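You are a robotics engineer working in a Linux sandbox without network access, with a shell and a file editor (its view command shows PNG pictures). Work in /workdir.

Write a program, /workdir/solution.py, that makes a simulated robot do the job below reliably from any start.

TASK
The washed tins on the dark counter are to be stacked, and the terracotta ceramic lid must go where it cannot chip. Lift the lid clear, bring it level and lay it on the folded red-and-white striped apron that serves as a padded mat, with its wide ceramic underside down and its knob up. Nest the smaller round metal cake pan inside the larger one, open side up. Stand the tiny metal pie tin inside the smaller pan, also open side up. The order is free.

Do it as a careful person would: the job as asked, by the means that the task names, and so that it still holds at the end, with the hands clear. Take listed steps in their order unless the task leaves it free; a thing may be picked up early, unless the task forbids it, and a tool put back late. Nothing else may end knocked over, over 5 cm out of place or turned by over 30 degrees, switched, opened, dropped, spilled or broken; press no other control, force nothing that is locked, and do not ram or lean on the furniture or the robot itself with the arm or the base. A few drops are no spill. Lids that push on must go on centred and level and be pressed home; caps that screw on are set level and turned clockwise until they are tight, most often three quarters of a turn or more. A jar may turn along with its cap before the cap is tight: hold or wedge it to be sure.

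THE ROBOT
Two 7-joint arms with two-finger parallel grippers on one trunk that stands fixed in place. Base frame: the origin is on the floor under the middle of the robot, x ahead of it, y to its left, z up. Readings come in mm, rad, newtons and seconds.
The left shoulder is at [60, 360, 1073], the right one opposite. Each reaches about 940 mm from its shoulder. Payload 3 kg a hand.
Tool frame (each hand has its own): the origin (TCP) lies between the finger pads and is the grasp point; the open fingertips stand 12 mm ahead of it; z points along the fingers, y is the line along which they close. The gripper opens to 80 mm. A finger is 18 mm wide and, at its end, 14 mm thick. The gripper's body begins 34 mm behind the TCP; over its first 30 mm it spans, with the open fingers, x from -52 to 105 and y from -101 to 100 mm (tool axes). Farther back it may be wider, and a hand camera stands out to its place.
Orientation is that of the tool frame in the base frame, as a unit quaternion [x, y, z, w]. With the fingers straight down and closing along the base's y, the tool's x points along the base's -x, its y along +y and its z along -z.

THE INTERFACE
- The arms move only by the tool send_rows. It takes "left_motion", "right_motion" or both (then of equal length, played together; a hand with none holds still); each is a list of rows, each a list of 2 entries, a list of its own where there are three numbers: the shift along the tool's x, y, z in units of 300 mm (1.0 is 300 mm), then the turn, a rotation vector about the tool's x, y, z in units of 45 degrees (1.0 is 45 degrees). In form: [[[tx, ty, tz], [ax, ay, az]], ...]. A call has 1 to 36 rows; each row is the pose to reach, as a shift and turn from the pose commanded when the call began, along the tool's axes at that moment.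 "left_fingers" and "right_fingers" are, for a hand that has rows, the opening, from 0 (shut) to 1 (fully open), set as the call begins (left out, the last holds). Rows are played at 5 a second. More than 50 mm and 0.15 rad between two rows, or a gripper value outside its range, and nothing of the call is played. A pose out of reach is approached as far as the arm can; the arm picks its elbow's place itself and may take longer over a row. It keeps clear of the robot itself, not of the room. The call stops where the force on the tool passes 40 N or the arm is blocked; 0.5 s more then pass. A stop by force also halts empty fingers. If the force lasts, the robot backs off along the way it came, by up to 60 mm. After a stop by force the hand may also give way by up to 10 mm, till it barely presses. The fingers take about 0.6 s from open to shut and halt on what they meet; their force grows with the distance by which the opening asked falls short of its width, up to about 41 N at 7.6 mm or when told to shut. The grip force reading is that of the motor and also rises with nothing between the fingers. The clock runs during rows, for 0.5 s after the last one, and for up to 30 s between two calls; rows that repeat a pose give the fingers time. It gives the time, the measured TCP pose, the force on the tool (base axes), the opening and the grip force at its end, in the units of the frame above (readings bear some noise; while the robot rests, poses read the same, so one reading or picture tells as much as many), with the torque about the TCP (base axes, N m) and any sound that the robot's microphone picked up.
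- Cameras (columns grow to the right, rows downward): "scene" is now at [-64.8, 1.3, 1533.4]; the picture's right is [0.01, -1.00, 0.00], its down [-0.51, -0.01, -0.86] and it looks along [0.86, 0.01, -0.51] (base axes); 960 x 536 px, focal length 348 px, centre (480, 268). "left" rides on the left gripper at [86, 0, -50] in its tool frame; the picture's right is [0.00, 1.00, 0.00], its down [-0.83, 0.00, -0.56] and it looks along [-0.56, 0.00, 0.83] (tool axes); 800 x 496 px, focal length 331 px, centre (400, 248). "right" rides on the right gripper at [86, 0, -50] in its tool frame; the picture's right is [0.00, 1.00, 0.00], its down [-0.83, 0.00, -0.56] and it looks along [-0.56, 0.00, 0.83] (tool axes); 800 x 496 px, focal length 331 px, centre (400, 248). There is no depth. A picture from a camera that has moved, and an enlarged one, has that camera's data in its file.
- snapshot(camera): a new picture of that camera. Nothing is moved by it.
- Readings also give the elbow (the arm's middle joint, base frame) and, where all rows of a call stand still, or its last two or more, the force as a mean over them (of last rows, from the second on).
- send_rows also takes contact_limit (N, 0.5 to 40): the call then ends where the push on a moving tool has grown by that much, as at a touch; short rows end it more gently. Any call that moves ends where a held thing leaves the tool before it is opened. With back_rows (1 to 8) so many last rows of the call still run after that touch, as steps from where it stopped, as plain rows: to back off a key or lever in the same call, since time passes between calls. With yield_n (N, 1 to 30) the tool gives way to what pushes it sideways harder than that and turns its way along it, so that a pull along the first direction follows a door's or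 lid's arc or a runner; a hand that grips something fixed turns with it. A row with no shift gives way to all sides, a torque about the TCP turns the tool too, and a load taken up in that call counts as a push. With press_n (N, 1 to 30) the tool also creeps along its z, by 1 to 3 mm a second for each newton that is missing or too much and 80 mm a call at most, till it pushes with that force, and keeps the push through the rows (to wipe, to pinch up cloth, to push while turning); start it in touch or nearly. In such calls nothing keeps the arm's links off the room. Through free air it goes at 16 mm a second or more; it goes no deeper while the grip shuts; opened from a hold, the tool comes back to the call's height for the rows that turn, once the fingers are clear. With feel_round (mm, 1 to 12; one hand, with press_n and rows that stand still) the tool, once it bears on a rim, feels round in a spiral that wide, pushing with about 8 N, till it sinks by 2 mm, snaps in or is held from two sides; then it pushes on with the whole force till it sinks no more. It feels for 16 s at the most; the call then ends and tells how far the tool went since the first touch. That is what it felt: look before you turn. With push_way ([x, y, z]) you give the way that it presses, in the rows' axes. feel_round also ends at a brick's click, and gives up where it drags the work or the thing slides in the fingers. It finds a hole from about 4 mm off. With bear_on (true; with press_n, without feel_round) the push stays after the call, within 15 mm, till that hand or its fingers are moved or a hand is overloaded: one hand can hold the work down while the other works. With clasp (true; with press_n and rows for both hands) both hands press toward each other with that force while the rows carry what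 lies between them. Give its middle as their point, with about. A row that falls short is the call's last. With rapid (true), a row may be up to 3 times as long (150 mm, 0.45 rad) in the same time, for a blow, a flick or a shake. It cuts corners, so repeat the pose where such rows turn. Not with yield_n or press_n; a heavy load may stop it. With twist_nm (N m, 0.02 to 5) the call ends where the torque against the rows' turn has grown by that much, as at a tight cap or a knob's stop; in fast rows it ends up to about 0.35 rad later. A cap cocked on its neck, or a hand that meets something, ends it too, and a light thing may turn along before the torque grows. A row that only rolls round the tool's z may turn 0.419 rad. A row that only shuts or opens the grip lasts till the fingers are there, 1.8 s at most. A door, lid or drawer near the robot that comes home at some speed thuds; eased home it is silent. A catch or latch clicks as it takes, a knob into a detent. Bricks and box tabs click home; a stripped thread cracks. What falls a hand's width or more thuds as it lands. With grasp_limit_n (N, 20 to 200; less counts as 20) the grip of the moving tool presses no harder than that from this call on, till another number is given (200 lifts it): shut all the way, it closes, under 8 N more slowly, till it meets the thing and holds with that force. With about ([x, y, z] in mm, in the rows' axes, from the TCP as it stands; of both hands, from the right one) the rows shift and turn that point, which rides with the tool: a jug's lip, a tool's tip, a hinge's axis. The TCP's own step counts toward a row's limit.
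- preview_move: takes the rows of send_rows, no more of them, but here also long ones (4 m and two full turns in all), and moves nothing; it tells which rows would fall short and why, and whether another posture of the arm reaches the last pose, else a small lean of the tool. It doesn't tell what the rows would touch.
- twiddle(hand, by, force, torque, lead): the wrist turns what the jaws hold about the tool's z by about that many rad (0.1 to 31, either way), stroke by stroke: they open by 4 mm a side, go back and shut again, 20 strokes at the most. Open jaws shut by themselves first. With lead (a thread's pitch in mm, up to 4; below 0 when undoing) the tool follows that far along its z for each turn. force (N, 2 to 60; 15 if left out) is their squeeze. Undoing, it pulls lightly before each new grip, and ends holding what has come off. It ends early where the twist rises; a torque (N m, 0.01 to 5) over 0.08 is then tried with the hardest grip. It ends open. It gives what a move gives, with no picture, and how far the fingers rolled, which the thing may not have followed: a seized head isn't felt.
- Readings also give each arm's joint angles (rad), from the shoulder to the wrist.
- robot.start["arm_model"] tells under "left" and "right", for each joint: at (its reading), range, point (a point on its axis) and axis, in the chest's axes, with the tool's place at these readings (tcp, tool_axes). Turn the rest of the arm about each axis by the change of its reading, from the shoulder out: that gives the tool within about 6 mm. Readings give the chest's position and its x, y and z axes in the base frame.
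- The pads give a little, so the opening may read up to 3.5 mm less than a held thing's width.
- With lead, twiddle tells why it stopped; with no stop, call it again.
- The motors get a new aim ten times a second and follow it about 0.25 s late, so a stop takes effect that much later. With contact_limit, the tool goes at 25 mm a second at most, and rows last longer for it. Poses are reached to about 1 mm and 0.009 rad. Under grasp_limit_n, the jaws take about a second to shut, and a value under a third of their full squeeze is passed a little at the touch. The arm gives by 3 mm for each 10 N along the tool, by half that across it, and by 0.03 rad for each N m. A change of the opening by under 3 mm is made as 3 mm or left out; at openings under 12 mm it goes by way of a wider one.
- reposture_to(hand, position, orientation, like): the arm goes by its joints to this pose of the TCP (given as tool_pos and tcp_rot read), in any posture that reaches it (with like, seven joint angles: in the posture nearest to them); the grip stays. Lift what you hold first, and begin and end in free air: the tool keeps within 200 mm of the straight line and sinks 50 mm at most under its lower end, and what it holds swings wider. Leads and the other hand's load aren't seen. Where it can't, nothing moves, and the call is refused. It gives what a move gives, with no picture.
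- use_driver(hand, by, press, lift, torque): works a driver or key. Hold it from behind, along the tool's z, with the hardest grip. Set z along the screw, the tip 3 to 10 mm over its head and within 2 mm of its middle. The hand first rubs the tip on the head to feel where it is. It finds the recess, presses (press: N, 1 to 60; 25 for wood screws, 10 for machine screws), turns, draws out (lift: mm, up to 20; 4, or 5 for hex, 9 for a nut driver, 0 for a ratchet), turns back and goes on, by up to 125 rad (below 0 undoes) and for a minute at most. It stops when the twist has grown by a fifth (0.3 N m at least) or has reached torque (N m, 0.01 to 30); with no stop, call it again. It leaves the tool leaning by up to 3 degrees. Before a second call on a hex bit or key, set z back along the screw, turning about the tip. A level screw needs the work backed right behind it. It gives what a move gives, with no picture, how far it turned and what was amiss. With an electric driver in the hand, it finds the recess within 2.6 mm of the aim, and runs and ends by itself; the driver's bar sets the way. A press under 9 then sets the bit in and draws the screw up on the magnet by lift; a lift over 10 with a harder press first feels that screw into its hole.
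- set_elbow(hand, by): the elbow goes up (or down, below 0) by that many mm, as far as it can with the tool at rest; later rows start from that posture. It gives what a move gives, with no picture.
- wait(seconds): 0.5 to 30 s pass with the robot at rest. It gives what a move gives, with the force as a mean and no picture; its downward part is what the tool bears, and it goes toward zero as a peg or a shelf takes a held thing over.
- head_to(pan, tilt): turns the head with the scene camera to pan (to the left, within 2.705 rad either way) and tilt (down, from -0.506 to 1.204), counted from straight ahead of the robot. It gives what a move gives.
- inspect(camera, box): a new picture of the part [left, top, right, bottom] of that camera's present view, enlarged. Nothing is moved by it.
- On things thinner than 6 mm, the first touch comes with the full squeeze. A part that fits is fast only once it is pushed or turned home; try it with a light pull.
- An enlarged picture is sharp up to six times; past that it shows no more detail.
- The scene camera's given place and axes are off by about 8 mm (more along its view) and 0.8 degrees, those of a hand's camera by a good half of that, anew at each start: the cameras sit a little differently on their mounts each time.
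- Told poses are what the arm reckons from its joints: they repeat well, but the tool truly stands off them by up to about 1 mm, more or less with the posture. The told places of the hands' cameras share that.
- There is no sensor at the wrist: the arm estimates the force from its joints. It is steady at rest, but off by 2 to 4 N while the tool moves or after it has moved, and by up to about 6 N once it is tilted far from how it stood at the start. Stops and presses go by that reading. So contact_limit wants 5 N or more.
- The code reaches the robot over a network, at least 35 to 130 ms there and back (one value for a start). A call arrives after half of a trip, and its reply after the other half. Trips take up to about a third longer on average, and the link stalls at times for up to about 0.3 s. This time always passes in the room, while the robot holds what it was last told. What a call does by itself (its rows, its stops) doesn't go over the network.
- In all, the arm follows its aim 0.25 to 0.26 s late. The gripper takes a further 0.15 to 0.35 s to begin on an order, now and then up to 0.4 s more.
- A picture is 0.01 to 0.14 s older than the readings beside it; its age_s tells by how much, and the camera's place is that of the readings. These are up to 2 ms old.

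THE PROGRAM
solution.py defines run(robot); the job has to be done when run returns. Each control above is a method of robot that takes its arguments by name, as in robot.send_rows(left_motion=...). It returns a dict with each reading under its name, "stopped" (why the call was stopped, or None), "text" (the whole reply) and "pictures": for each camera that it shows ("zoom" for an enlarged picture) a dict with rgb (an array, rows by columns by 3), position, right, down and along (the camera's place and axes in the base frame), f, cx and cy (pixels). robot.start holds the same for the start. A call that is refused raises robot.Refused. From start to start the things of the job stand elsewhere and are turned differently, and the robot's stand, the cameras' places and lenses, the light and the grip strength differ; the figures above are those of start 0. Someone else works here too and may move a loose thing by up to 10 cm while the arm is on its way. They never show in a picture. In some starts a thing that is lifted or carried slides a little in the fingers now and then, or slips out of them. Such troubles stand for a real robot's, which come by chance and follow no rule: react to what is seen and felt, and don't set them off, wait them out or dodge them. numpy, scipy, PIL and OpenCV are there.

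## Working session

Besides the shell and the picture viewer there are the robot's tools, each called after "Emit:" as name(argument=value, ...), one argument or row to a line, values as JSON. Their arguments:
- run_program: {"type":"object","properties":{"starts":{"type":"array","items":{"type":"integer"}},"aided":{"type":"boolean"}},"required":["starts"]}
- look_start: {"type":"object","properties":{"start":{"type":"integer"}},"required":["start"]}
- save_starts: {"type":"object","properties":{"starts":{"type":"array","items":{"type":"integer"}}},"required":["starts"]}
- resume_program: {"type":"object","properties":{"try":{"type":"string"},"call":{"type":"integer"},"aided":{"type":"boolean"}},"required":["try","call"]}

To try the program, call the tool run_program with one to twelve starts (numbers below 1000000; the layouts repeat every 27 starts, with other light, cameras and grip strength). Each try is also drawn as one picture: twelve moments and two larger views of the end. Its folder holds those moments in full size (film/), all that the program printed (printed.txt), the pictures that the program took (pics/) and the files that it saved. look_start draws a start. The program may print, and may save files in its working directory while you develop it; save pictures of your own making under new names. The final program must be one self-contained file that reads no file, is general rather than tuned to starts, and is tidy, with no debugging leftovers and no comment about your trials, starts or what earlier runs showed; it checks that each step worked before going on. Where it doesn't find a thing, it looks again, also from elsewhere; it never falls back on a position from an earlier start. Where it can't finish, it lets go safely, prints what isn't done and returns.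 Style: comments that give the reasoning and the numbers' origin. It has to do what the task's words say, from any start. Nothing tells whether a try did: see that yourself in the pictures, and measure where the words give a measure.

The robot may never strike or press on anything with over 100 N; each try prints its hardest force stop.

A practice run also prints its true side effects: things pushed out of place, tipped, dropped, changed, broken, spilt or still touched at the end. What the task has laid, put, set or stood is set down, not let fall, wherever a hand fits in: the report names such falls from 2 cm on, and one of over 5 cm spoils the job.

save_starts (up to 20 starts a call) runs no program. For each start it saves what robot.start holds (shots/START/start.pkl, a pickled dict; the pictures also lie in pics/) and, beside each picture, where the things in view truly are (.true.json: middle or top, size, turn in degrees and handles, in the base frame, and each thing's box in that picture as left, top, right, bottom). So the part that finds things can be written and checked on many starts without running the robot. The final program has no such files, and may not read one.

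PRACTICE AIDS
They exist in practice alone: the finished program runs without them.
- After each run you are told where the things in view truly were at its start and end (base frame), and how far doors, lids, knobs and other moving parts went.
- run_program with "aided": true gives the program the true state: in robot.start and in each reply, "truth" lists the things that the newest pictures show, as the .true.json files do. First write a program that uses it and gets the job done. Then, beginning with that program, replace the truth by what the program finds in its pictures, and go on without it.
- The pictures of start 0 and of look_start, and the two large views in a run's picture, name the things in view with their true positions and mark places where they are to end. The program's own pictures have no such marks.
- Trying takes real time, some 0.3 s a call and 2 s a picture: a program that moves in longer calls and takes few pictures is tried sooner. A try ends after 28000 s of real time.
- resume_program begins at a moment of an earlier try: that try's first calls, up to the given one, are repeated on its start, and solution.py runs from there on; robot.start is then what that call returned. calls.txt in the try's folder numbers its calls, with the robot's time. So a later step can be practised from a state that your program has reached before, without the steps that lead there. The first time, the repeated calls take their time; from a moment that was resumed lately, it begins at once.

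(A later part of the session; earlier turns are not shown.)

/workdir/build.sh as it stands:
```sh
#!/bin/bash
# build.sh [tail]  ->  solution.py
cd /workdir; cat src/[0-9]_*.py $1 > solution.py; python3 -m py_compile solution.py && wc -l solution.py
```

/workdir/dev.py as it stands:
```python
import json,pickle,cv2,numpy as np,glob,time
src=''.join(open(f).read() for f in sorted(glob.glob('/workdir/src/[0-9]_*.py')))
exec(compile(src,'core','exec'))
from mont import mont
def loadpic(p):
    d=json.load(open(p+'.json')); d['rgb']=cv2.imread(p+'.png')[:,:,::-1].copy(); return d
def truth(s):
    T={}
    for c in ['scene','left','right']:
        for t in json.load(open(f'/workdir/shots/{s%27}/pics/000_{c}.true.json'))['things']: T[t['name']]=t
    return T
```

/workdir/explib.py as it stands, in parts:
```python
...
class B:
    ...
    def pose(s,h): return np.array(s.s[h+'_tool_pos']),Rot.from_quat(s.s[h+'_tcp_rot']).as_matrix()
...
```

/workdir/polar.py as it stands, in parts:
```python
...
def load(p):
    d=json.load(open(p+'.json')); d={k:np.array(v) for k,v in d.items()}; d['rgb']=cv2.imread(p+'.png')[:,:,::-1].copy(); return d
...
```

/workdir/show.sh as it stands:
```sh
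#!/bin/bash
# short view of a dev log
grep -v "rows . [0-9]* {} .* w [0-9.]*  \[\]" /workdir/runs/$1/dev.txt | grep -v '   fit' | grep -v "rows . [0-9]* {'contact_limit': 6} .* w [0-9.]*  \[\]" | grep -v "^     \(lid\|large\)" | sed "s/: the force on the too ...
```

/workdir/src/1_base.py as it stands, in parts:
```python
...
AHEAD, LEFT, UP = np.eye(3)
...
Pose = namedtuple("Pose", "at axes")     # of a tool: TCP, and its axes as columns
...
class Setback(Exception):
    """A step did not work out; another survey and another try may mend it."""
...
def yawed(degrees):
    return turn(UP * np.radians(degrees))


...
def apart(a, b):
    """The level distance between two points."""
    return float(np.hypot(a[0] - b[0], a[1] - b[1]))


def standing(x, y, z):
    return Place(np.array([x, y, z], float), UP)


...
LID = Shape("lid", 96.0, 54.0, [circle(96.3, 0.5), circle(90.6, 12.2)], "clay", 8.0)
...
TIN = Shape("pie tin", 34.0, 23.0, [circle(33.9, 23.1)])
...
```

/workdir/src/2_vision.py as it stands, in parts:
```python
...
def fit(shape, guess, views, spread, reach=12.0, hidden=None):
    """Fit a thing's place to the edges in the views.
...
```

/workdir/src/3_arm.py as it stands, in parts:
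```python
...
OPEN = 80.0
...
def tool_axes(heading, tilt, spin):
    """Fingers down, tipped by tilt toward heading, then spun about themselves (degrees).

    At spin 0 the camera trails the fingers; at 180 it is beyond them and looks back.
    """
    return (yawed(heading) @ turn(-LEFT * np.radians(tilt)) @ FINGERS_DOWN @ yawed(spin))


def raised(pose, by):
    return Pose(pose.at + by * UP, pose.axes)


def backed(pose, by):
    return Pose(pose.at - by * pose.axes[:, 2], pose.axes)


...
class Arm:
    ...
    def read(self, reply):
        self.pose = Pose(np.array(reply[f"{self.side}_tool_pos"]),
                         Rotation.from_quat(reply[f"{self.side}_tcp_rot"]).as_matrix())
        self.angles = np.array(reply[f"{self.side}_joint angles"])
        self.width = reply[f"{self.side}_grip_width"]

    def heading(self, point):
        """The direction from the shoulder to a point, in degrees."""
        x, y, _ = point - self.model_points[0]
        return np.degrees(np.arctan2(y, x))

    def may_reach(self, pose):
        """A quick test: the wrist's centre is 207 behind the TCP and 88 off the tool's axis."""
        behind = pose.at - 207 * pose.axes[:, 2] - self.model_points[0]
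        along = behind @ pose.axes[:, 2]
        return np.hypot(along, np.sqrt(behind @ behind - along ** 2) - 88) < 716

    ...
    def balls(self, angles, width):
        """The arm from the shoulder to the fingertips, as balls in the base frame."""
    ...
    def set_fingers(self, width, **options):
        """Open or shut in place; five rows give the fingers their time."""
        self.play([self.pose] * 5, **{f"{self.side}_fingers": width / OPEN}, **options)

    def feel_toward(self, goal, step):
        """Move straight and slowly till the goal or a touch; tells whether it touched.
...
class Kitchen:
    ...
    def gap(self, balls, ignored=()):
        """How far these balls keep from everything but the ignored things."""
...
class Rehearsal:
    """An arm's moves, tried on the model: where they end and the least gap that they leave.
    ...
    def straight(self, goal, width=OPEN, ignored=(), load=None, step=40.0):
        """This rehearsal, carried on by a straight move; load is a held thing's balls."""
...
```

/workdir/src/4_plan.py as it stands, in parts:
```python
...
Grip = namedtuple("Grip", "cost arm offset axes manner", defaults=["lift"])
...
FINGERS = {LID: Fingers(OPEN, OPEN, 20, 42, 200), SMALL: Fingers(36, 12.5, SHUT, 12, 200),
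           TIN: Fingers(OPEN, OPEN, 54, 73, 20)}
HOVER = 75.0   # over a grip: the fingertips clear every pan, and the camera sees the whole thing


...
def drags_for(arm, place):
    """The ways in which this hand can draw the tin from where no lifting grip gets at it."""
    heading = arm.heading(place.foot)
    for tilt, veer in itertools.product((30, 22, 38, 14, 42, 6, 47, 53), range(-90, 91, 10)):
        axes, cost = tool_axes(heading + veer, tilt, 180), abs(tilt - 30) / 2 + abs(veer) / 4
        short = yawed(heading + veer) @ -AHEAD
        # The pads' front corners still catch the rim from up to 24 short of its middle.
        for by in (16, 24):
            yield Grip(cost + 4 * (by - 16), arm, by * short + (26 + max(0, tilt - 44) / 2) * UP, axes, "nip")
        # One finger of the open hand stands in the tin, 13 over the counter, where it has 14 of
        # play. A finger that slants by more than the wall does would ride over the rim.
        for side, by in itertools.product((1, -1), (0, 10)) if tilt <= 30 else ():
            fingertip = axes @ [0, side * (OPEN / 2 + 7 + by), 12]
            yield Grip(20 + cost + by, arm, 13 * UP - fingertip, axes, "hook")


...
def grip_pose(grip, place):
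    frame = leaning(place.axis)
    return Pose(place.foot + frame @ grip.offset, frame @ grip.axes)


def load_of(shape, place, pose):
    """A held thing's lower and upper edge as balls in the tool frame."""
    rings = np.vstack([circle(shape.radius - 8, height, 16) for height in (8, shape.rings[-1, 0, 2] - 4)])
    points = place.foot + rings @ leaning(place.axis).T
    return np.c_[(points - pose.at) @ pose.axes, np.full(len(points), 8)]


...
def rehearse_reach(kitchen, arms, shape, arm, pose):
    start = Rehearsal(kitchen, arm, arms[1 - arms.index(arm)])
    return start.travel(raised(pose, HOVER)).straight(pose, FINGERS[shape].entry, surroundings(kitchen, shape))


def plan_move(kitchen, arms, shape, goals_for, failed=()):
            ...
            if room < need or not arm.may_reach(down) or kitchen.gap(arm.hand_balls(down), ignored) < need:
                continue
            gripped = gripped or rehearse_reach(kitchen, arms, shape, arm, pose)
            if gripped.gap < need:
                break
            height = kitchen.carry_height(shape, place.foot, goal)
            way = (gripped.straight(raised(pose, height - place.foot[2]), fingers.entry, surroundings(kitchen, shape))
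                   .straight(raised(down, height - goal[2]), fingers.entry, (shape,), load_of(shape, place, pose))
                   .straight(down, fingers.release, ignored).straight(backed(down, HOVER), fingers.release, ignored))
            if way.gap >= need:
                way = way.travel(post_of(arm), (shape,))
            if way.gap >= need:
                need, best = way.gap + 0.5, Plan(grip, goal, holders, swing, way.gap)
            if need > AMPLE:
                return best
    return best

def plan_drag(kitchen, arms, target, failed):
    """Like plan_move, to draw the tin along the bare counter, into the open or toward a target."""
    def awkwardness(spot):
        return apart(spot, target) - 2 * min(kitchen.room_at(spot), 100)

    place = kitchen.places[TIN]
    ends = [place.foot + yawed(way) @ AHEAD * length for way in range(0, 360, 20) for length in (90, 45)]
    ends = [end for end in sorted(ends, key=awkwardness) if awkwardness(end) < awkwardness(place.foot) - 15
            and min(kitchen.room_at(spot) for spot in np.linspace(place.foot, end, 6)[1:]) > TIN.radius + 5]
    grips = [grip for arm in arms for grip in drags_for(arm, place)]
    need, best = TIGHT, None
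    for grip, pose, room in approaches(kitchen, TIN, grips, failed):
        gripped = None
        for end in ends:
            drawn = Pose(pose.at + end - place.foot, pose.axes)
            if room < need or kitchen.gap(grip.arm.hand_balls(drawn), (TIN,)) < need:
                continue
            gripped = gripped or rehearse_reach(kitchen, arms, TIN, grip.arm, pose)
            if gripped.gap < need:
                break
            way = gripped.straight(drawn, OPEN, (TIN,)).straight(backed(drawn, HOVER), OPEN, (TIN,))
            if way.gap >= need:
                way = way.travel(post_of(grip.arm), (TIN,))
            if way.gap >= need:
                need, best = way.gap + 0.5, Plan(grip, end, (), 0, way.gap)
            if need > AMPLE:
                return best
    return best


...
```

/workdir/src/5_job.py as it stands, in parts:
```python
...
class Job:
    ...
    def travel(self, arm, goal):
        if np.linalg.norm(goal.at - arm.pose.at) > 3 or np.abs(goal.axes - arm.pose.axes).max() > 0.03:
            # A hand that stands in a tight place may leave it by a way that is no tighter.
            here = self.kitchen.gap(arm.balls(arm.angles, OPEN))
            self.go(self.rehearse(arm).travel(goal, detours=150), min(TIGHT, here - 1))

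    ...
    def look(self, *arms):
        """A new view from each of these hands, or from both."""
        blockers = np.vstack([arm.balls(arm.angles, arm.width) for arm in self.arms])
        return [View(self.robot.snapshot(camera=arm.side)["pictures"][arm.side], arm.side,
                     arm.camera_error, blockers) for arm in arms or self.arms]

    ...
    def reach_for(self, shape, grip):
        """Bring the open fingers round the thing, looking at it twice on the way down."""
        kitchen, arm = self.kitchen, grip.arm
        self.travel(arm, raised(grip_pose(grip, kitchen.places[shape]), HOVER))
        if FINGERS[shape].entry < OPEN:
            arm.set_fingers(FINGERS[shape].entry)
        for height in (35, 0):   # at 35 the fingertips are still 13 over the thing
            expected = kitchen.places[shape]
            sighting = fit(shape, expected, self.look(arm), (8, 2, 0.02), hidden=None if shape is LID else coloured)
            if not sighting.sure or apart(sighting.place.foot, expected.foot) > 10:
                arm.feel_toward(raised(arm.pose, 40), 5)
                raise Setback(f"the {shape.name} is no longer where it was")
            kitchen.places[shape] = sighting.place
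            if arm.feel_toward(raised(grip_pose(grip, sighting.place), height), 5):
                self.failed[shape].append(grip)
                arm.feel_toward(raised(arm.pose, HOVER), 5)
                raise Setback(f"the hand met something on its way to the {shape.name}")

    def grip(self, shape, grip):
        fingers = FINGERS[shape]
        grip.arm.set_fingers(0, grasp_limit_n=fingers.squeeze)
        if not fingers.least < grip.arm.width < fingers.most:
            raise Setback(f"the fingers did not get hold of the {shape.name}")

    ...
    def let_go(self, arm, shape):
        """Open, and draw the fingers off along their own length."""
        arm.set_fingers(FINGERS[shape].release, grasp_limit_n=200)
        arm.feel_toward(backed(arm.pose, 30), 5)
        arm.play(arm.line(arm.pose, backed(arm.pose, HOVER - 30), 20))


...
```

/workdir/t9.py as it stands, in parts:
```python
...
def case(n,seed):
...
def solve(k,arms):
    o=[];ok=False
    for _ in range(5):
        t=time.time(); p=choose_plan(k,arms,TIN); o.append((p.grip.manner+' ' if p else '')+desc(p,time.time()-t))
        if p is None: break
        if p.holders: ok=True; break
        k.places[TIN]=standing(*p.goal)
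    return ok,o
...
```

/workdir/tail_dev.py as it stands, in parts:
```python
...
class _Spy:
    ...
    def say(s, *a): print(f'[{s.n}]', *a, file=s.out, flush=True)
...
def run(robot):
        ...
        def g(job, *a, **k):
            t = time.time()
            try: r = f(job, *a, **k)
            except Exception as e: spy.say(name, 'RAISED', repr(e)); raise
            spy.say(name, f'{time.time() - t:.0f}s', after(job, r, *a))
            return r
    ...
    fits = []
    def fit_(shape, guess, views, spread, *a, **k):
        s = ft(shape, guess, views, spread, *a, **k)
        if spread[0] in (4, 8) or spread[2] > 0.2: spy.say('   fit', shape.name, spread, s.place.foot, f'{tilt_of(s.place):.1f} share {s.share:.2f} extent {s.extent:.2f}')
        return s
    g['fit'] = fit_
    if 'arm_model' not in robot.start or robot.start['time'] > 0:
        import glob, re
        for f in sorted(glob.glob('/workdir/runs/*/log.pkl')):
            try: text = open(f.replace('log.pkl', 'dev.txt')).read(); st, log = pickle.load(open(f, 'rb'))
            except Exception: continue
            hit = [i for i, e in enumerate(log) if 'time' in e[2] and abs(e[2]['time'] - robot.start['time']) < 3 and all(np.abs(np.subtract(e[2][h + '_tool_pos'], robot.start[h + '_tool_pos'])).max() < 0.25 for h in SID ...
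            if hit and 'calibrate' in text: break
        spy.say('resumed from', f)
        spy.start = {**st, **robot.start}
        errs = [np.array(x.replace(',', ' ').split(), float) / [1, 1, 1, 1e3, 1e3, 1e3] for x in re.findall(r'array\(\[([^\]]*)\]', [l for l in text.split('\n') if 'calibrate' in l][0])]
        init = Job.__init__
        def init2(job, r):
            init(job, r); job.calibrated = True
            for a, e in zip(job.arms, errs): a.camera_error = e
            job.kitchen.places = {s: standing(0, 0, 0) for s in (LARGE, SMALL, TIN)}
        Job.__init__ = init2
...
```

```bash
cd /workdir && python3 - <<'E'
p='tail_dev.py'; s=open(p).read()
a=s.index("        for f in sorted(glob.glob"); b=s.index("        spy.say('resumed from', f)")
s=s[:a]+'''        f = open('/workdir/resume_from.txt').read().strip()
        f = f'/workdir/runs/{f}/log.pkl'
        text = open(f.replace('log.pkl', 'dev.txt')).read(); st, log = pickle.load(open(f, 'rb'))
'''+s[b:]
open(p,'w').write(s)
E
echo 008_start19 > resume_from.txt; ./build.sh tail_dev.py
```

```text
1370 solution.py
```

Emit:
resume_program(
  try="008_start19",
  call=80,
  aided=true,
)

```text
start 19: the program ran to its end; ended at 231 s after 42 calls; force stops 0; side effects: none; picture: runs/016_start19/film.png
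truly, at the start (base frame, mm): filter lid middle [665.0, -120.0, 993.0], turned 0.0 degrees; folded apron middle [871.0, -403.0, 915.0], turned -15.0 degrees; small cake pan middle [671.0, 133.0, 931.0], turned -7.0 degrees; empty pie tin middle [902.0, -138.0, 917.0], turned -75.0 degrees; dirty pan top [671.0, 133.0, 909.0], turned -7.0 degrees; cocoa tub lid middle [702.0, 365.0, 1086.0], turned 0.0 degrees; cocoa tub middle [702.0, 365.0, 996.0], turned 0.0 degrees; yellow macaron drawer middle [899.0, -294.0, 1273.0], slid to 0.0 (shut 0.0, open 115.0); round cake pan middle [662.0, -120.0, 936.0], turned 0.0 degrees; green macaron drawer middle [899.0, -166.0, 1273.0], slid to 0.0 (shut 0.0, open 115.0); purple butterfly drawer middle [899.0, -294.0, 1358.0], slid to 0.0 (shut 0.0, open 115.0); orange butterfly drawer middle [899.0, -422.0, 1358.0], slid to 0.0 (shut 0.0, open 115.0); pink macaron drawer middle [899.0, -38.0, 1273.0], slid to 0.0 (shut 0.0, open 115.0); brown leaf drawer middle [899.0, -166.0, 1358.0], slid to 0.0 (shut 0.0, open 115.0); red heart drawer middle [899.0, -294.0, 1443.0], slid to 0.0 (shut 0.0, open 115.0); green leaf drawer middle [899.0, -38.0, 1358.0], slid to 0.0 (shut 0.0, open 115.0)
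truly, at the end (base frame, mm): filter lid middle [868.0, -392.0, 952.0], turned -12.0 degrees; folded apron middle [871.0, -403.0, 915.0], turned -15.0 degrees; small cake pan middle [667.0, -123.0, 935.0], turned -11.0 degrees; round pan top [660.0, -119.0, 909.0], turned -1.0 degrees; empty pie tin middle [975.0, -139.0, 917.0], turned -92.0 degrees; dirty pan top [667.0, -123.0, 913.0], turned -11.0 degrees; cocoa tub lid middle [702.0, 365.0, 1086.0], turned 0.0 degrees; brown macaron drawer middle [899.0, -422.0, 1273.0], slid to 0.0 (shut 0.0, open 115.0); orange butterfly drawer middle [899.0, -422.0, 1358.0], slid to 0.0 (shut 0.0, open 115.0); yellow macaron drawer middle [899.0, -294.0, 1273.0], slid to 0.0 (shut 0.0, open 115.0); purple butterfly drawer middle [899.0, -294.0, 1358.0], slid to 0.0 (shut 0.0, open 115.0); white heart drawer middle [899.0, -422.0, 1443.0], slid to 0.0 (shut 0.0, open 115.0); red heart drawer middle [899.0, -294.0, 1443.0], slid to 0.0 (shut 0.0, open 115.0); cocoa tub middle [702.0, 365.0, 996.0], turned 0.0 degrees; pink macaron drawer middle [899.0, -38.0, 1273.0], slid to 0.0 (shut 0.0, open 115.0); green leaf drawer middle [899.0, -38.0, 1358.0], slid to 0.0 (shut 0.0, open 115.0)
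truly, parts that move: yellow macaron drawer slides from 0 (shut) to 115 (open) mm: 0 at the start, 0 to 0 on the way, 0 at the end; green macaron drawer slides from 0 (shut) to 115 (open) mm: 0 at the start, 0 to 0 on the way, 0 at the end; purple butterfly drawer slides from 0 (shut) to 115 (open) mm: 0 at the start, 0 to 0 on the way, 0 at the end; orange butterfly drawer slides from 0 (shut) to 115 (open) mm: 0 at the start, 0 to 0 on the way, 0 at the end; pink macaron drawer slides from 0 (shut) to 115 (open) mm: 0 at the start, 0 to 0 on the way, 0 at the end; brown leaf drawer slides from 0 (shut) to 115 (open) mm: 0 at the start, 0 to 0 on the way, 0 at the end; red heart drawer slides from 0 (shut) to 115 (open) mm: 0 at the start, 0 to 0 on the way, 0 at the end; green leaf drawer slides from 0 (shut) to 115 (open) mm: 0 at the start, 0 to 0 on the way, 0 at the end
Setback: the fingers did not get hold of the pie tin
Setback: no way to grip the pie tin
Setback: no way to grip the pie tin
Setback: no way to grip the pie tin
Setback: no way to grip the pie tin
Setback: no way to grip the pie tin
Setback: no way to grip the pie tin
Setback: no way to grip the pie tin
Setback: no way to grip the pie tin
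Setback: no way to grip the pie tin
Setback: no way to grip the pie tin
Setback: no way to grip the pie tin
Setback: no way to grip the pie tin
Setback: no way to grip the pie tin
Setback: no way to grip the pie tin
Not done: stand the pie tin in the small pan
```

```bash
cd /workdir && head -30 runs/016_start19/dev.txt | cut -c1-200; ls runs/016_start19/pics | head -30
```

```text
[0] resumed from /workdir/runs/008_start19/log.pkl
[2] survey 3s wall 1013.5 end -531.5 tub [703.7 367.8 901.7] apron Mat(foot=array([ 863.5, -400.5,  925. ]), yaw=75)
     lid [ 865.5 -394.2  923.9] tilt 0.5 err [-2.5 -2.5 -1.1] true tilt 0
     large pan [ 658.9 -119.6  903.1] tilt 0.0
     small pan [ 666.6 -123.6  906.9] tilt 0.6 err [-0.7 -0.5 -2.1] true tilt 0
     pie tin [ 952.7 -146.5  903.7] tilt 0.4 err [-1.3 -1.5 -1.8] true tilt 0
[2] plan pie tin ('nip', 'right', [0.65, 0.16, -0.74], array([ 910.4, -161.9,  903.7]), 0, 10)
[3]   rows r 22 {} [929.6, -149.1, 1005.7] F [0.5, 0.0, 1.8] w 79.8  []
[4]    fit pie tin (8, 2, 0.02) [ 951.8 -145.6  902.7] 0.3 share 1.00 extent 1.00
[5]   rows r 10 {'contact_limit': 6} [928.1, -151.6, 964.5] F [-0.9, -0.1, 1.9] w 79.8  []
[6]    fit pie tin (8, 2, 0.02) [ 951.8 -145.6  902.8] 0.3 share 1.00 extent 1.00
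[7]   rows r 9 {'contact_limit': 6} [928.6, -150.7, 928.4] F [-0.7, -2.0, 0.2] w 79.8  []
[7] reach_for 27s pie tin [ 951.8 -145.6  902.8] tilt 0.3 err [-2.1 -0.6 -2.7] true tilt 0
[8]   rows r 6 {'right_fingers': 0.0, 'grasp_limit_n': 20} [928.6, -150.5, 928.4] F [-0.7, -2.0, 0.1] w 0.0  []
[9]   rows r 6 {'right_fingers': 1.0, 'grasp_limit_n': 200} [928.6, -150.5, 928.5] F [-0.7, -1.9, 0.1] w 80.0  []
[10]   rows r 7 {'contact_limit': 6} [909.4, -155.7, 950.8] F [-0.7, 0.5, 0.1] w 80.0  []
[11]   rows r 4 {} [880.5, -162.7, 984.6] F [-0.7, -0.7, 0.4] w 80.0  []
[11] move RAISED Setback('the fingers did not get hold of the pie tin')
[12]   rows r 18 {} [569.7, -406.9, 1296.2] F [-2.0, -0.4, 2.8] w 80.0  []
[14] survey 11s wall 1013.5 end -530.0 tub [703.8 368.1 901.5] apron Mat(foot=array([ 863.5, -402. ,  925. ]), yaw=75)
     lid [ 865.7 -394.2  923.6] tilt 0.5 err [-2.2 -2.4 -1.4] true tilt 0
     large pan [ 658.9 -119.6  903.3] tilt 0.1 err [-1.  -0.6 -1.7] true tilt 0
     small pan [ 666.6 -123.7  906.9] tilt 0.6 err [-0.7 -0.6 -2.1] true tilt 0
     pie tin [ 973.4 -141.4  903.9] tilt 0.6 err [-1.5 -2.3 -1.6] true tilt 0
[14] plan pie tin None
[14] move RAISED Setback('no way to grip the pie tin')
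[16] survey 7s wall 1013.5 end -530.0 tub [703.5 367.6 901.8] apron Mat(foot=array([ 863.5, -402. ,  925. ]), yaw=75)
     lid [ 865.7 -394.2  923.7] tilt 0.7 err [-2.1 -2.5 -1.3] true tilt 0
     large pan [ 658.9 -119.6  903.3] tilt 0.1 err [-1.1 -0.6 -1.7] true tilt 0
     small pan [ 666.5 -123.7  906.9] tilt 0.6 err [-0.7 -0.6 -2.1] true tilt 0
104_left.json
104_left.png
105_right.json
105_right.png
108_right.json
108_right.png
110_right.json
110_right.png
119_left.json
119_left.png
120_right.json
120_right.png
121_left.json
121_left.png
122_right.json
122_right.png
123_left.json
123_left.png
124_right.json
124_right.png
125_left.json
125_left.png
126_right.json
126_right.png
127_left.json
127_left.png
129_right.json
129_right.png
130_left.json
130_left.png
```

View /workdir/runs/016_start19/film.png

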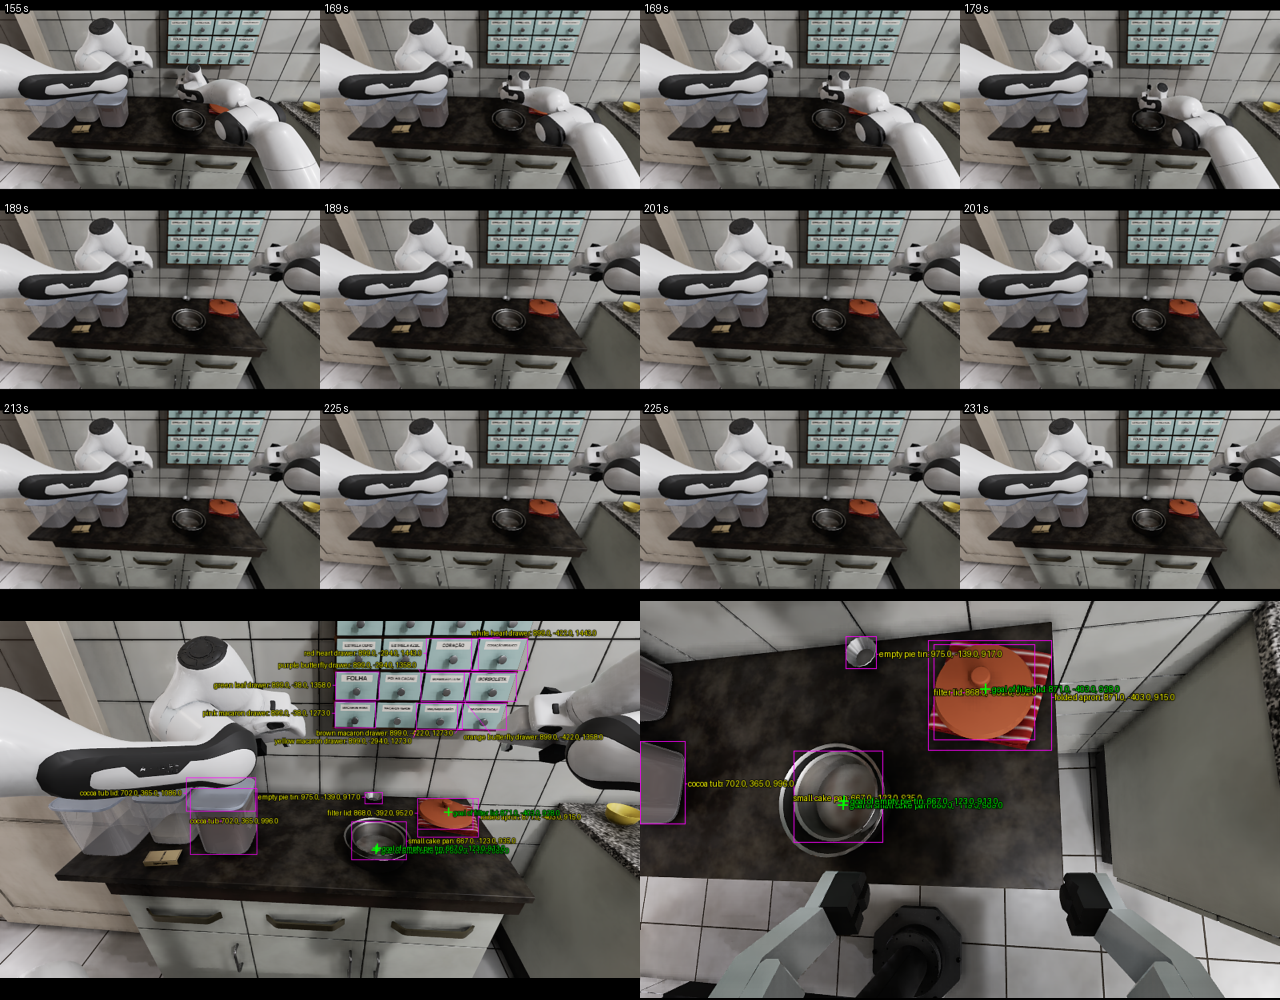

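```bash
cd /workdir && cat t9.py; cat t11.py; cat t2.py | head -50; tail -5 t9_0.txt
```

```text
# coverage of the tin's planner for shifted tins
from t2 import *
def case(n,seed):
    k,arms=setup(n); rng=np.random.default_rng(seed*100+n); T=truth(n)
    k.apron=Mat(k.apron.foot,T['folded apron']['yaw'])
    k.places[LID]=standing(*k.apron.foot); k.places[SMALL]=standing(*k.places[LARGE].foot+[7,0,4])
    f0=k.places[TIN].foot
    for _ in range(200):
        f=f0+(yawed(rng.uniform(0,360))@AHEAD*rng.uniform(50,100) if seed else 0)
        d=min(np.linalg.norm(f+[0,0,20]-a.model_points[0]) for a in arms)
        if k.room_at(f)>44 or not seed: break
    k.places[TIN]=standing(*f)
    return k,arms,d
def solve(k,arms):
    o=[];ok=False
    for _ in range(5):
        t=time.time(); p=choose_plan(k,arms,TIN); o.append((p.grip.manner+' ' if p else '')+desc(p,time.time()-t))
        if p is None: break
        if p.holders: ok=True; break
        k.places[TIN]=standing(*p.goal)
    return ok,o
if __name__=='__main__':
  for seed in map(int,sys.argv[1].split(',')):
    for n in (map(int,sys.argv[2:]) if sys.argv[2:] else range(27)):
        k,arms,d=case(n,seed); f=k.places[TIN].foot; r=k.room_at(f)
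        ok,o=solve(k,arms)
        print('OK  ' if ok else 'FAIL',n,seed,f[:2].round(),'tub',(f-k.tub.foot)[:2].round(),f'd{d:.0f} room{r:.0f}',*o,sep=' | ',flush=True)
from t9 import *
import re
rows=[l.split(' | ') for f in ('t9_1.txt','t9_2.txt','t9_3.txt') for l in open(f) if re.search('FAIL| g[5-9] ',l)]
for r in rows[int(sys.argv[1])::2]:
    n,seed=int(r[1]),int(r[2])
    k,arms,d=case(n,seed); f=k.places[TIN].foot; r=k.room_at(f)
    ok,o=solve(k,arms)
    print('OK  ' if ok else 'FAIL',n,seed,f[:2].round(),f'd{d:.0f} r{r:.0f}',*o,sep='|',flush=True)
# offline planner test with true places
from dev import *
import sys
class Fake:
    def __init__(s,n): s.start=pickle.load(open(f'shots/{n}/start.pkl','rb'))
def setup(n,rng=None):
    r=Fake(n); T=truth(n)
    arms=[Arm(r,s) for s in SIDES]
    k=Kitchen()
    for a,o in zip(arms,arms[::-1]):
        w=Rehearsal(k,a,o).travel(post_of(a))
        if w.gap<10: print('  post gap',a.side,w.gap)
        a.pose,a.angles=w.pose,w.angles
    k.wall=1015; dr=[t for nm,t in T.items() if nm in('pink macaron drawer','green leaf drawer','gold star drawer')]
    ends={'pink macaron drawer':0,'green leaf drawer':0,'gold star drawer':0,'green macaron drawer':128,'brown leaf drawer':128,'yellow macaron drawer':256}
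    k.right_end=([T[nm]['centre'][1]+o for nm,o in ends.items() if nm in T]+[-38])[0]+38-530
    c=lambda nm,z: standing(*T[nm]['centre'][:2],z)
    k.tub=c('cocoa tub',905); k.apron=Mat(c('folded apron',925).foot,0)
    k.places={LID:Place(c('filter lid',966).foot,unit(np.array([-0.06,0,1]))),LARGE:c('round cake pan',905),SMALL:c('small cake pan',905),TIN:c('empty pie tin',905)}
    return k,arms
def desc(p,t):
    if p is None: return f'NONE {t:.1f}s'
    z=p.grip.axes[:,2]
    return f"{p.grip.arm.side[0]} c{p.grip.cost:.0f} t{np.degrees(np.arccos(-z[2])):.0f} h{np.degrees(np.arctan2(z[1],z[0])):.0f} s{p.swing:.0f} g{p.gap:.0f} {t:.1f}s"
if __name__=='__main__':
  for n in (map(int,sys.argv[1:]) if sys.argv[1:] else range(27)):
    k,arms=setup(n); o=[n,k.right_end]
    t=time.time(); p=plan_move(k,arms,LID,lambda g:[(k.apron.foot,())]); o.append(desc(p,time.time()-t))
    k.places[LID]=standing(*k.apron.foot)
    t=time.time(); p=plan_move(k,arms,SMALL,lambda g:[(k.places[LARGE].foot+4*UP,(LARGE,))]); o.append(desc(p,time.time()-t))
    k.places[SMALL]=standing(*k.places[LARGE].foot+4*UP)
    for _ in range(2):
        spots=staging_spots(k,arms)
        t=time.time(); p=plan_move(k,arms,TIN,lambda g:[(k.places[SMALL].foot+4*UP,(LARGE,SMALL))] if upright(g) else [(s,()) for s in spots]); o.append(desc(p,time.time()-t))
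        if p is None or upright(p.grip): break
        k.places[TIN]=standing(*p.goal); o.append(p.goal[:2])
    print(*o,sep=' | ',flush=True)
OK   | 22 | 0 | [833.  35.] | tub | [ 181. -280.] | d852 room165 | lift l c20 t30 h-23 s-4 g24 0.3s | lift l c0 t0 h0 s-6 g20 0.0s
OK   | 23 | 0 | [844. -67.] | tub | [ 164. -369.] | d850 room131 | lift r c38 t30 h30 s8 g15 12.3s | lift r c0 t0 h0 s-9 g20 0.1s
OK   | 24 | 0 | [957. 197.] | tub | [ 311. -218.] | d924 room58 | nip l c4 t38 h-10 s0 g19 1.2s | lift l c20 t30 h-13 s-10 g24 0.5s | lift l c0 t0 h0 s-7 g19 0.0s
OK   | 25 | 0 | [ 808. -118.] | tub | [ 128. -381.] | d800 room94 | lift r c52 t14 h-12 s47 g12 3.4s | lift r c0 t0 h0 s-8 g16 0.0s
OK   | 26 | 0 | [871. -54.] | tub | [ 221. -419.] | d879 room144 | lift r c41 t30 h1 s53 g16 3.5s | lift l c3 t0 h0 s-8 g20 0.2s
```

```bash
cd /workdir && cat > t13.py <<'E'
from t9 import *
k,arms,d=case(19,0)
k.places[TIN]=standing(954,-145,905); k.wall=1013.5
arm=arms[1]; place=k.places[TIN]; heading=arm.heading(place.foot)
for by,dz in ((0,0),(8,0),(16,0)):
  for tilt in (30,38,42,47,53):
    row=[]
    for veer in (-30,-20,-10,0,10,20,30):
        axes=tool_axes(heading+veer,tilt,180); pose=Pose(place.foot+by*(yawed(heading+veer)@-AHEAD)+(26+max(0,tilt-44)/2)*UP,axes)
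        r=rehearse_reach(k,arms,TIN,arm,pose) if arm.may_reach(pose) else None
        row.append('  -  ' if r is None else f'{r.gap:5.0f}')
    print(by,tilt,*row)
E
python3 t13.py; grep -h "nip\|hook" t9_*.txt | wc -l; cat t9_*.txt | wc -l; cat t9_*.txt | awk -F'|' '{print $7}' | sed 's/ room.*//; s/ d//' | sort -n | tail -22 | tr '\n' ' '
```

```text
0 30   -     -     -     -     -     -     -  
0 38   -     -     -     -     -     -     -  
0 42   -     -     -     -     -     -     -  
0 47   -    -inf   -21   -13     0  -inf   -  
0 53   -     -39   -39   -39   -28  -inf   -  
8 30   -     -     -     -     -     -     -  
8 38   -     -     -     -16   -     -     -  
8 42   -      -3     0     0    -5  -inf   -  
8 47   -     -20   -22   -13    -1  -inf   -  
8 53   -31   -36   -39   -39   -29  -inf  -inf
16 30   -     -     -     -     -     -     -  
16 38   -      -8    -8   -11   -17  -inf   -  
16 42   -      -3    -1     6    -1  -inf   -  
16 47   -15   -19   -22   -14    -2  -inf  -inf
16 53   -28   -33   -39   -39   -30  -inf  -inf
55
270
936 936 936 936 940 942 942 943 944 946 947 948 949 949 953 954 955 958 959 962 964 971 
```

```bash
cd /workdir && cat >> t13.py <<'E'
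def why(k,arm,ang,ign):
    b=arm.balls(ang,80); g=[k.gap(x[None],ign) for x in b]; i=int(np.argmin(g)); return i,len(b),b[i].round(),round(g[i],1)
for by,tilt,veer in ((16,38,0),(16,42,0),(16,42,10),(16,47,10),(0,47,10),(24,42,0),(16,53,10)):
    axes=tool_axes(heading+veer,tilt,180); pose=Pose(place.foot+by*(yawed(heading+veer)@-AHEAD)+(26+max(0,tilt-44)/2)*UP,axes)
    s=Rehearsal(k,arm,arms[0]).travel(raised(pose,HOVER)); r=s.straight(pose,80,(TIN,))
    print(by,tilt,veer,'hover',round(s.gap),why(k,arm,s.angles,(TIN,)),'down',round(r.gap),why(k,arm,r.angles,(TIN,)),r.angles.round(2))
print(arm.ranges)
E
python3 t13.py | tail -14
```

```text
16 38 0 hover -11 (46, 73, array([ 793., -184., 1197.,   50.]), np.float64(-11.1)) down -11 (39, 73, array([ 973., -141., 1032.,   21.]), np.float64(19.8)) [ 0.26  1.16 -0.05  0.84  0.06  0.48 -3.17]
16 42 0 hover 6 (46, 73, array([ 780., -187., 1187.,   50.]), np.float64(5.6)) down 6 (55, 73, array([ 741., -200., 1026.,   55.]), np.float64(7.8)) [ 0.2   1.13  0.06  0.92 -0.09  0.35 -3.09]
16 42 10 hover -1 (46, 73, array([ 790., -216., 1187.,   50.]), np.float64(-1.1)) down -1 (55, 73, array([ 744., -206., 1029.,   55.]), np.float64(11.9)) [ 0.15  1.15  0.14  0.9   0.09  0.38 -3.46]
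16 47 10 hover 18 (46, 73, array([ 776., -222., 1173.,   50.]), np.float64(18.0)) down -2 (55, 73, array([ 741., -223., 1010.,   55.]), np.float64(-2.0)) [ 0.01  1.16  0.38  0.97 -0.26  0.25 -3.3 ]
0 47 10 hover 10 (46, 73, array([ 791., -216., 1173.,   50.]), np.float64(9.6)) down 0 (55, 73, array([ 755., -215., 1010.,   55.]), np.float64(0.0)) [ 0.05  1.28  0.41  0.75 -0.29  0.36 -3.32]
24 42 0 hover 11 (46, 73, array([ 773., -189., 1187.,   50.]), np.float64(11.4)) down 7 (55, 73, array([ 733., -202., 1026.,   55.]), np.float64(7.3)) [ 0.2   1.09  0.05  1.01 -0.09  0.31 -3.09]
16 53 10 hover 40 (46, 73, array([ 761., -229., 1157.,   50.]), np.float64(40.3)) down -30 (57, 73, array([ 705., -185.,  976.,   42.]), np.float64(-29.8)) [-0.22  1.34  0.83  0.92 -1.09  0.26 -2.91]
[[-2.86234  2.86234]
 [-1.72788  1.72788]
 [-2.86234  2.86234]
 [ 0.10472  3.03687]
 [-2.86234  2.86234]
 [-0.57596  3.12414]
 [-3.64774  2.07694]]
```

```bash
cd /workdir && python3 - <<'E'
p='src/4_plan.py'; s=open(p).read()
s=s.replace('''HOVER = 75.0   # over a grip: the fingertips clear every pan, and the camera sees the whole thing
''','''DRAW_OFF = 75.0   # after letting go: the fingertips then clear every pan
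''')
s=s.replace('''        # The pads' front corners still catch the rim from up to 24 short of its middle.
        for by in (16, 24):
            yield Grip(cost + 4 * (by - 16), arm,''','''        # The pads reach 10 beyond the TCP. From more than 16 short of the tin's middle they
        # meet its rim at such a slant that they squeeze it away.
        for by in (10, 16):
            yield Grip(cost + 4 * (by - 10), arm,''')
s=s.replace('''def load_of(''','''def hover_over(shape, pose):
    """The pose from which a grip is approached and the camera sees the whole thing.

    A slanting hand stays low over the tin, as its wrist may be under the wall cabinet.
    """
    return raised(pose, 45 if shape is TIN and pose.axes[2, 2] > -0.99 else 75)


def load_of(''')
s=s.replace('start.travel(raised(pose, HOVER))','start.travel(hover_over(shape, pose))')
s=s.replace('backed(down, HOVER)','backed(down, DRAW_OFF)').replace('backed(drawn, HOVER)','backed(drawn, DRAW_OFF)')
open(p,'w').write(s)
p='src/5_job.py'; s=open(p).read()
old=s[s.index('        self.travel(arm, raised(grip_pose'):s.index('    def grip(self')]
new='''        hover = hover_over(shape, grip_pose(grip, kitchen.places[shape]))
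        self.travel(arm, hover)
        if FINGERS[shape].entry < OPEN:
            arm.set_fingers(FINGERS[shape].entry)
        for height in (35, 0):   # at 35 the fingertips are still 13 over the thing
            expected = kitchen.places[shape]
            sighting = fit(shape, expected, self.look(arm), (8, 2, 0.02), hidden=None if shape is LID else coloured)
            if not sighting.sure or apart(sighting.place.foot, expected.foot) > 10:
                arm.feel_toward(hover, 5)
                raise Setback(f"the {shape.name} is no longer where it was")
            kitchen.places[shape] = sighting.place
            if arm.feel_toward(raised(grip_pose(grip, sighting.place), height), 5):
                self.failed[shape].append(grip)
                arm.feel_toward(hover, 5)
                raise Setback(f"the hand met something on its way to the {shape.name}")

'''
s=s.replace(old,new).replace('HOVER - 30','DRAW_OFF - 30')
open(p,'w').write(s)
E
grep -n HOVER src/*.py; cat > t14.py <<'E'
from t9 import *
k,arms,d=case(19,0)
k.places[TIN]=standing(954,-145,905); k.wall=1013.5
print(solve(k,arms))
E
python3 t14.py; ./build.sh tail_dev.py
```

```text
(True, ['nip r c30 t38 h4 s0 g15 3.2s', 'nip r c4 t38 h12 s0 g16 3.9s', 'lift r c32 t38 h-17 s-5 g16 2.0s', 'lift r c0 t0 h0 s9 g23 0.0s'])
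1380 solution.py
```

Emit:
resume_program(
  try="008_start19",
  call=80,
  aided=true,
)

```text
start 19: the program ran to its end; ended at 259 s after 65 calls; force stops 0; side effects: none; picture: runs/017_start19/film.png
truly, at the start (base frame, mm): filter lid middle [665.0, -120.0, 993.0], turned 0.0 degrees; folded apron middle [871.0, -403.0, 915.0], turned -15.0 degrees; small cake pan middle [671.0, 133.0, 931.0], turned -7.0 degrees; empty pie tin middle [902.0, -138.0, 917.0], turned -75.0 degrees; dirty pan top [671.0, 133.0, 909.0], turned -7.0 degrees; cocoa tub lid middle [702.0, 365.0, 1086.0], turned 0.0 degrees; cocoa tub middle [702.0, 365.0, 996.0], turned 0.0 degrees; yellow macaron drawer middle [899.0, -294.0, 1273.0], slid to 0.0 (shut 0.0, open 115.0); round cake pan middle [662.0, -120.0, 936.0], turned 0.0 degrees; green macaron drawer middle [899.0, -166.0, 1273.0], slid to 0.0 (shut 0.0, open 115.0); purple butterfly drawer middle [899.0, -294.0, 1358.0], slid to 0.0 (shut 0.0, open 115.0); orange butterfly drawer middle [899.0, -422.0, 1358.0], slid to 0.0 (shut 0.0, open 115.0); pink macaron drawer middle [899.0, -38.0, 1273.0], slid to 0.0 (shut 0.0, open 115.0); brown leaf drawer middle [899.0, -166.0, 1358.0], slid to 0.0 (shut 0.0, open 115.0); red heart drawer middle [899.0, -294.0, 1443.0], slid to 0.0 (shut 0.0, open 115.0); green leaf drawer middle [899.0, -38.0, 1358.0], slid to 0.0 (shut 0.0, open 115.0)
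truly, at the end (base frame, mm): filter lid middle [868.0, -392.0, 952.0], turned -12.0 degrees; folded apron middle [871.0, -403.0, 915.0], turned -15.0 degrees; small cake pan middle [667.0, -123.0, 935.0], turned -11.0 degrees; round pan top [660.0, -119.0, 909.0], turned -1.0 degrees; empty pie tin middle [668.0, -123.0, 925.0], turned -57.0 degrees; dirty pan top [667.0, -123.0, 913.0], turned -11.0 degrees; cocoa tub lid middle [702.0, 365.0, 1086.0], turned 0.0 degrees; brown macaron drawer middle [899.0, -422.0, 1273.0], slid to 0.0 (shut 0.0, open 115.0); orange butterfly drawer middle [899.0, -422.0, 1358.0], slid to 0.0 (shut 0.0, open 115.0); yellow macaron drawer middle [899.0, -294.0, 1273.0], slid to 0.0 (shut 0.0, open 115.0); purple butterfly drawer middle [899.0, -294.0, 1358.0], slid to 0.0 (shut 0.0, open 115.0); white heart drawer middle [899.0, -422.0, 1443.0], slid to 0.0 (shut 0.0, open 115.0); red heart drawer middle [899.0, -294.0, 1443.0], slid to 0.0 (shut 0.0, open 115.0); cocoa tub middle [702.0, 365.0, 996.0], turned 0.0 degrees; pink macaron drawer middle [899.0, -38.0, 1273.0], slid to 0.0 (shut 0.0, open 115.0); green leaf drawer middle [899.0, -38.0, 1358.0], slid to 0.0 (shut 0.0, open 115.0)
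truly, parts that move: yellow macaron drawer slides from 0 (shut) to 115 (open) mm: 0 at the start, 0 to 0 on the way, 0 at the end; green macaron drawer slides from 0 (shut) to 115 (open) mm: 0 at the start, 0 to 0 on the way, 0 at the end; purple butterfly drawer slides from 0 (shut) to 115 (open) mm: 0 at the start, 0 to 0 on the way, 0 at the end; orange butterfly drawer slides from 0 (shut) to 115 (open) mm: 0 at the start, 0 to 0 on the way, 0 at the end; pink macaron drawer slides from 0 (shut) to 115 (open) mm: 0 at the start, 0 to 0 on the way, 0 at the end; brown leaf drawer slides from 0 (shut) to 115 (open) mm: 0 at the start, 0 to 0 on the way, 0 at the end; red heart drawer slides from 0 (shut) to 115 (open) mm: 0 at the start, 0 to 0 on the way, 0 at the end; green leaf drawer slides from 0 (shut) to 115 (open) mm: 0 at the start, 0 to 0 on the way, 0 at the end
Done: the lid lies on the apron, and the pans and the tin are nested.
```

```bash
cd /workdir && ./show.sh 017_start19 | head -70
```

```text
[0] resumed from /workdir/runs/008_start19/log.pkl
[2] survey 3s wall 1013.5 end -531.5 tub [703.7 367.8 901.7] ([ 863.5, -400.5, 925. ]), yaw=75)
 small pan [ 666.6 -123.6 906.9] tilt 0.6 err [-0.7 -0.5 -2.1] true tilt 0
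 pie tin [ 952.7 -146.5 903.7] tilt 0.4 err [-1.3 -1.5 -1.8] true tilt 0
[2] plan pie tin ('nip', 'right', [0.61, 0.04, -0.79], array([ 910.4, -161.9, 903.7]), 0, 16)
[7] reach_for 22s pie tin [ 951.7 -145.3 902.9] tilt 0.4 err [-2.2 -0.3 -2.6] true tilt 0
[8] rows r 6 {'right_fingers': 0.0, 20} [935.3, -145.6, 929.6] F [-0.1, -0.1, 0.7] w 62.8 []
[11] drag 8s pie tin [ 912.8 -163.4 905.1] tilt 1.8 err [-1.6 -0.3 -0.4] true tilt 1
[12] rows r 6 {'right_fingers': 1.0, 200} [894.0, -162.3, 929.3] F [-1.0, -1.2, 0.5] w 80.0 []
[14] move 47s pie tin
[17] survey 9s wall 1015.0 end -530.0 tub [703.5 367.7 901.8] ([ 865., -402., 925.]), yaw=75)
 small pan [ 666.4 -123.8 906.8] tilt 0.4 err [-0.7 -0.8 -2.2] true tilt 0
 pie tin [ 912.6 -164.6 903.7] tilt 0.2 err [-1.4 -1.6 -1.8] true tilt 0
[17] plan pie tin ('lift', 'right', [0.61, 0.03, -0.79], array([ 580., -300., 905.]), -6, 13)
[22] reach_for 22s pie tin [ 911.8 -163.2 903.2] tilt 0.1 err [-2.2 -0.2 -2.3] true tilt 0
[23] rows r 6 {'right_fingers': 0.0, 20} [912.1, -163.3, 929.6] F [-0.5, -0.9, 0.5] w 64.6 []
[26] see_held 0s pie tin [ 911.6 -164.2 985.7] tilt 0.5 err [-2.4 -0.1 -1.8] true tilt 0
[26] see_goal 0s [ 580. -300. 905.]
[29] see_held 0s pie tin [ 579.8 -298.4 984.1] tilt 0.8 err [-1. -0.4 -1.4] true tilt 0
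[29] see_goal 0s [ 580. -300. 905.]
[32] rows r 10 {'contact_limit': 6} [580.1, -299.6, 928.6] F [-0.8, -0.9, 0.9] w 62.3 stopped in row 8 (right hand)
[33] rows r 5 {'contact_limit': 6} [579.2, -299.4, 927.6] F [-0.2, -0.8, 1.0] w 62.1 stopped in row 3 (right hand)
[35] see_held 0s pie tin [ 582.6 -300.2 903.5] tilt 1.6 err [-2.1 -0.2 -2. ] true tilt 0
[35] lower 13s True
[36] rows r 6 {'right_fingers': 1.0, 200} [579.2, -299.4, 927.6] F [-0.3, -0.7, 1.1] w 80.0 []
[38] move 78s pie tin
[41] survey 8s wall 1015.0 end -530.0 tub [703.9 367.9 901.7] ([ 865., -402., 925.]), yaw=75)
 small pan [ 666.6 -123.9 906.6] tilt 0.5 err [-0.6 -0.8 -2.4] true tilt 0
 pie tin [ 582.9 -300.3 903.2] tilt 0.5 err [-2.1 -0.4 -2.3] true tilt 0
[41] plan pie tin ('lift', 'right', [0.0, 0.0, -1.0], array([ 666.6, -123.9, 910.6]), 7, 23)
[46] reach_for 20s pie tin [ 583.7 -299.6 903.7] tilt 0.5 err [-1.2 0.3 -1.8] true tilt 0
[47] rows r 6 {'right_fingers': 0.0, 20} [583.9, -299.3, 930.3] F [-0.4, 0.8, 1.7] w 62.8 []
[50] see_held 0s pie tin [ 582.6 -302.8 986.2] tilt 0.8 err [-1.5 0. -0.3] true tilt 0
[50] see_goal 0s [ 666.5 -123.6 910.6]
[53] see_held 0s pie tin [ 667. -124.4 984.9] tilt 0.8 err [-1.1 -0.4 -0.6] true tilt 0
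[53] see_goal 0s [ 666.2 -123.8 910.6]
[56] rows r 10 {'contact_limit': 6} [667.1, -119.6, 937.9] F [-0.4, 0.1, 0.6] w 62.6 stopped in row 7 (right hand)
[57] rows r 6 {'contact_limit': 6} [667.1, -119.6, 937.9] F [-0.7, 0.2, 0.1] w 62.6 stopped in row 3 (right hand)
[59] see_held 0s pie tin [ 666.7 -123.1 912.4] tilt 0.7 err [-1.5 -0.2 -1.1] true tilt 0
[59] lower 18s True
[60] rows r 6 {'right_fingers': 1.0, 200} [667.1, -119.5, 937.8] F [-0.7, 0.1, 0.3] w 79.6 []
[62] move 70s pie tin
[65] survey 9s wall 1013.5 end -531.5 tub [703.6 367.6 901.8] ([ 863.5, -400.5, 925. ]), yaw=75)
 small pan [ 666.5 -123.6 906.9] tilt 0.5 err [-0.7 -0.6 -2.1] true tilt 0
 pie tin [ 667. -123.2 911.9] tilt 1.0 err [-1. -0.4 -1.6] true tilt 0
```

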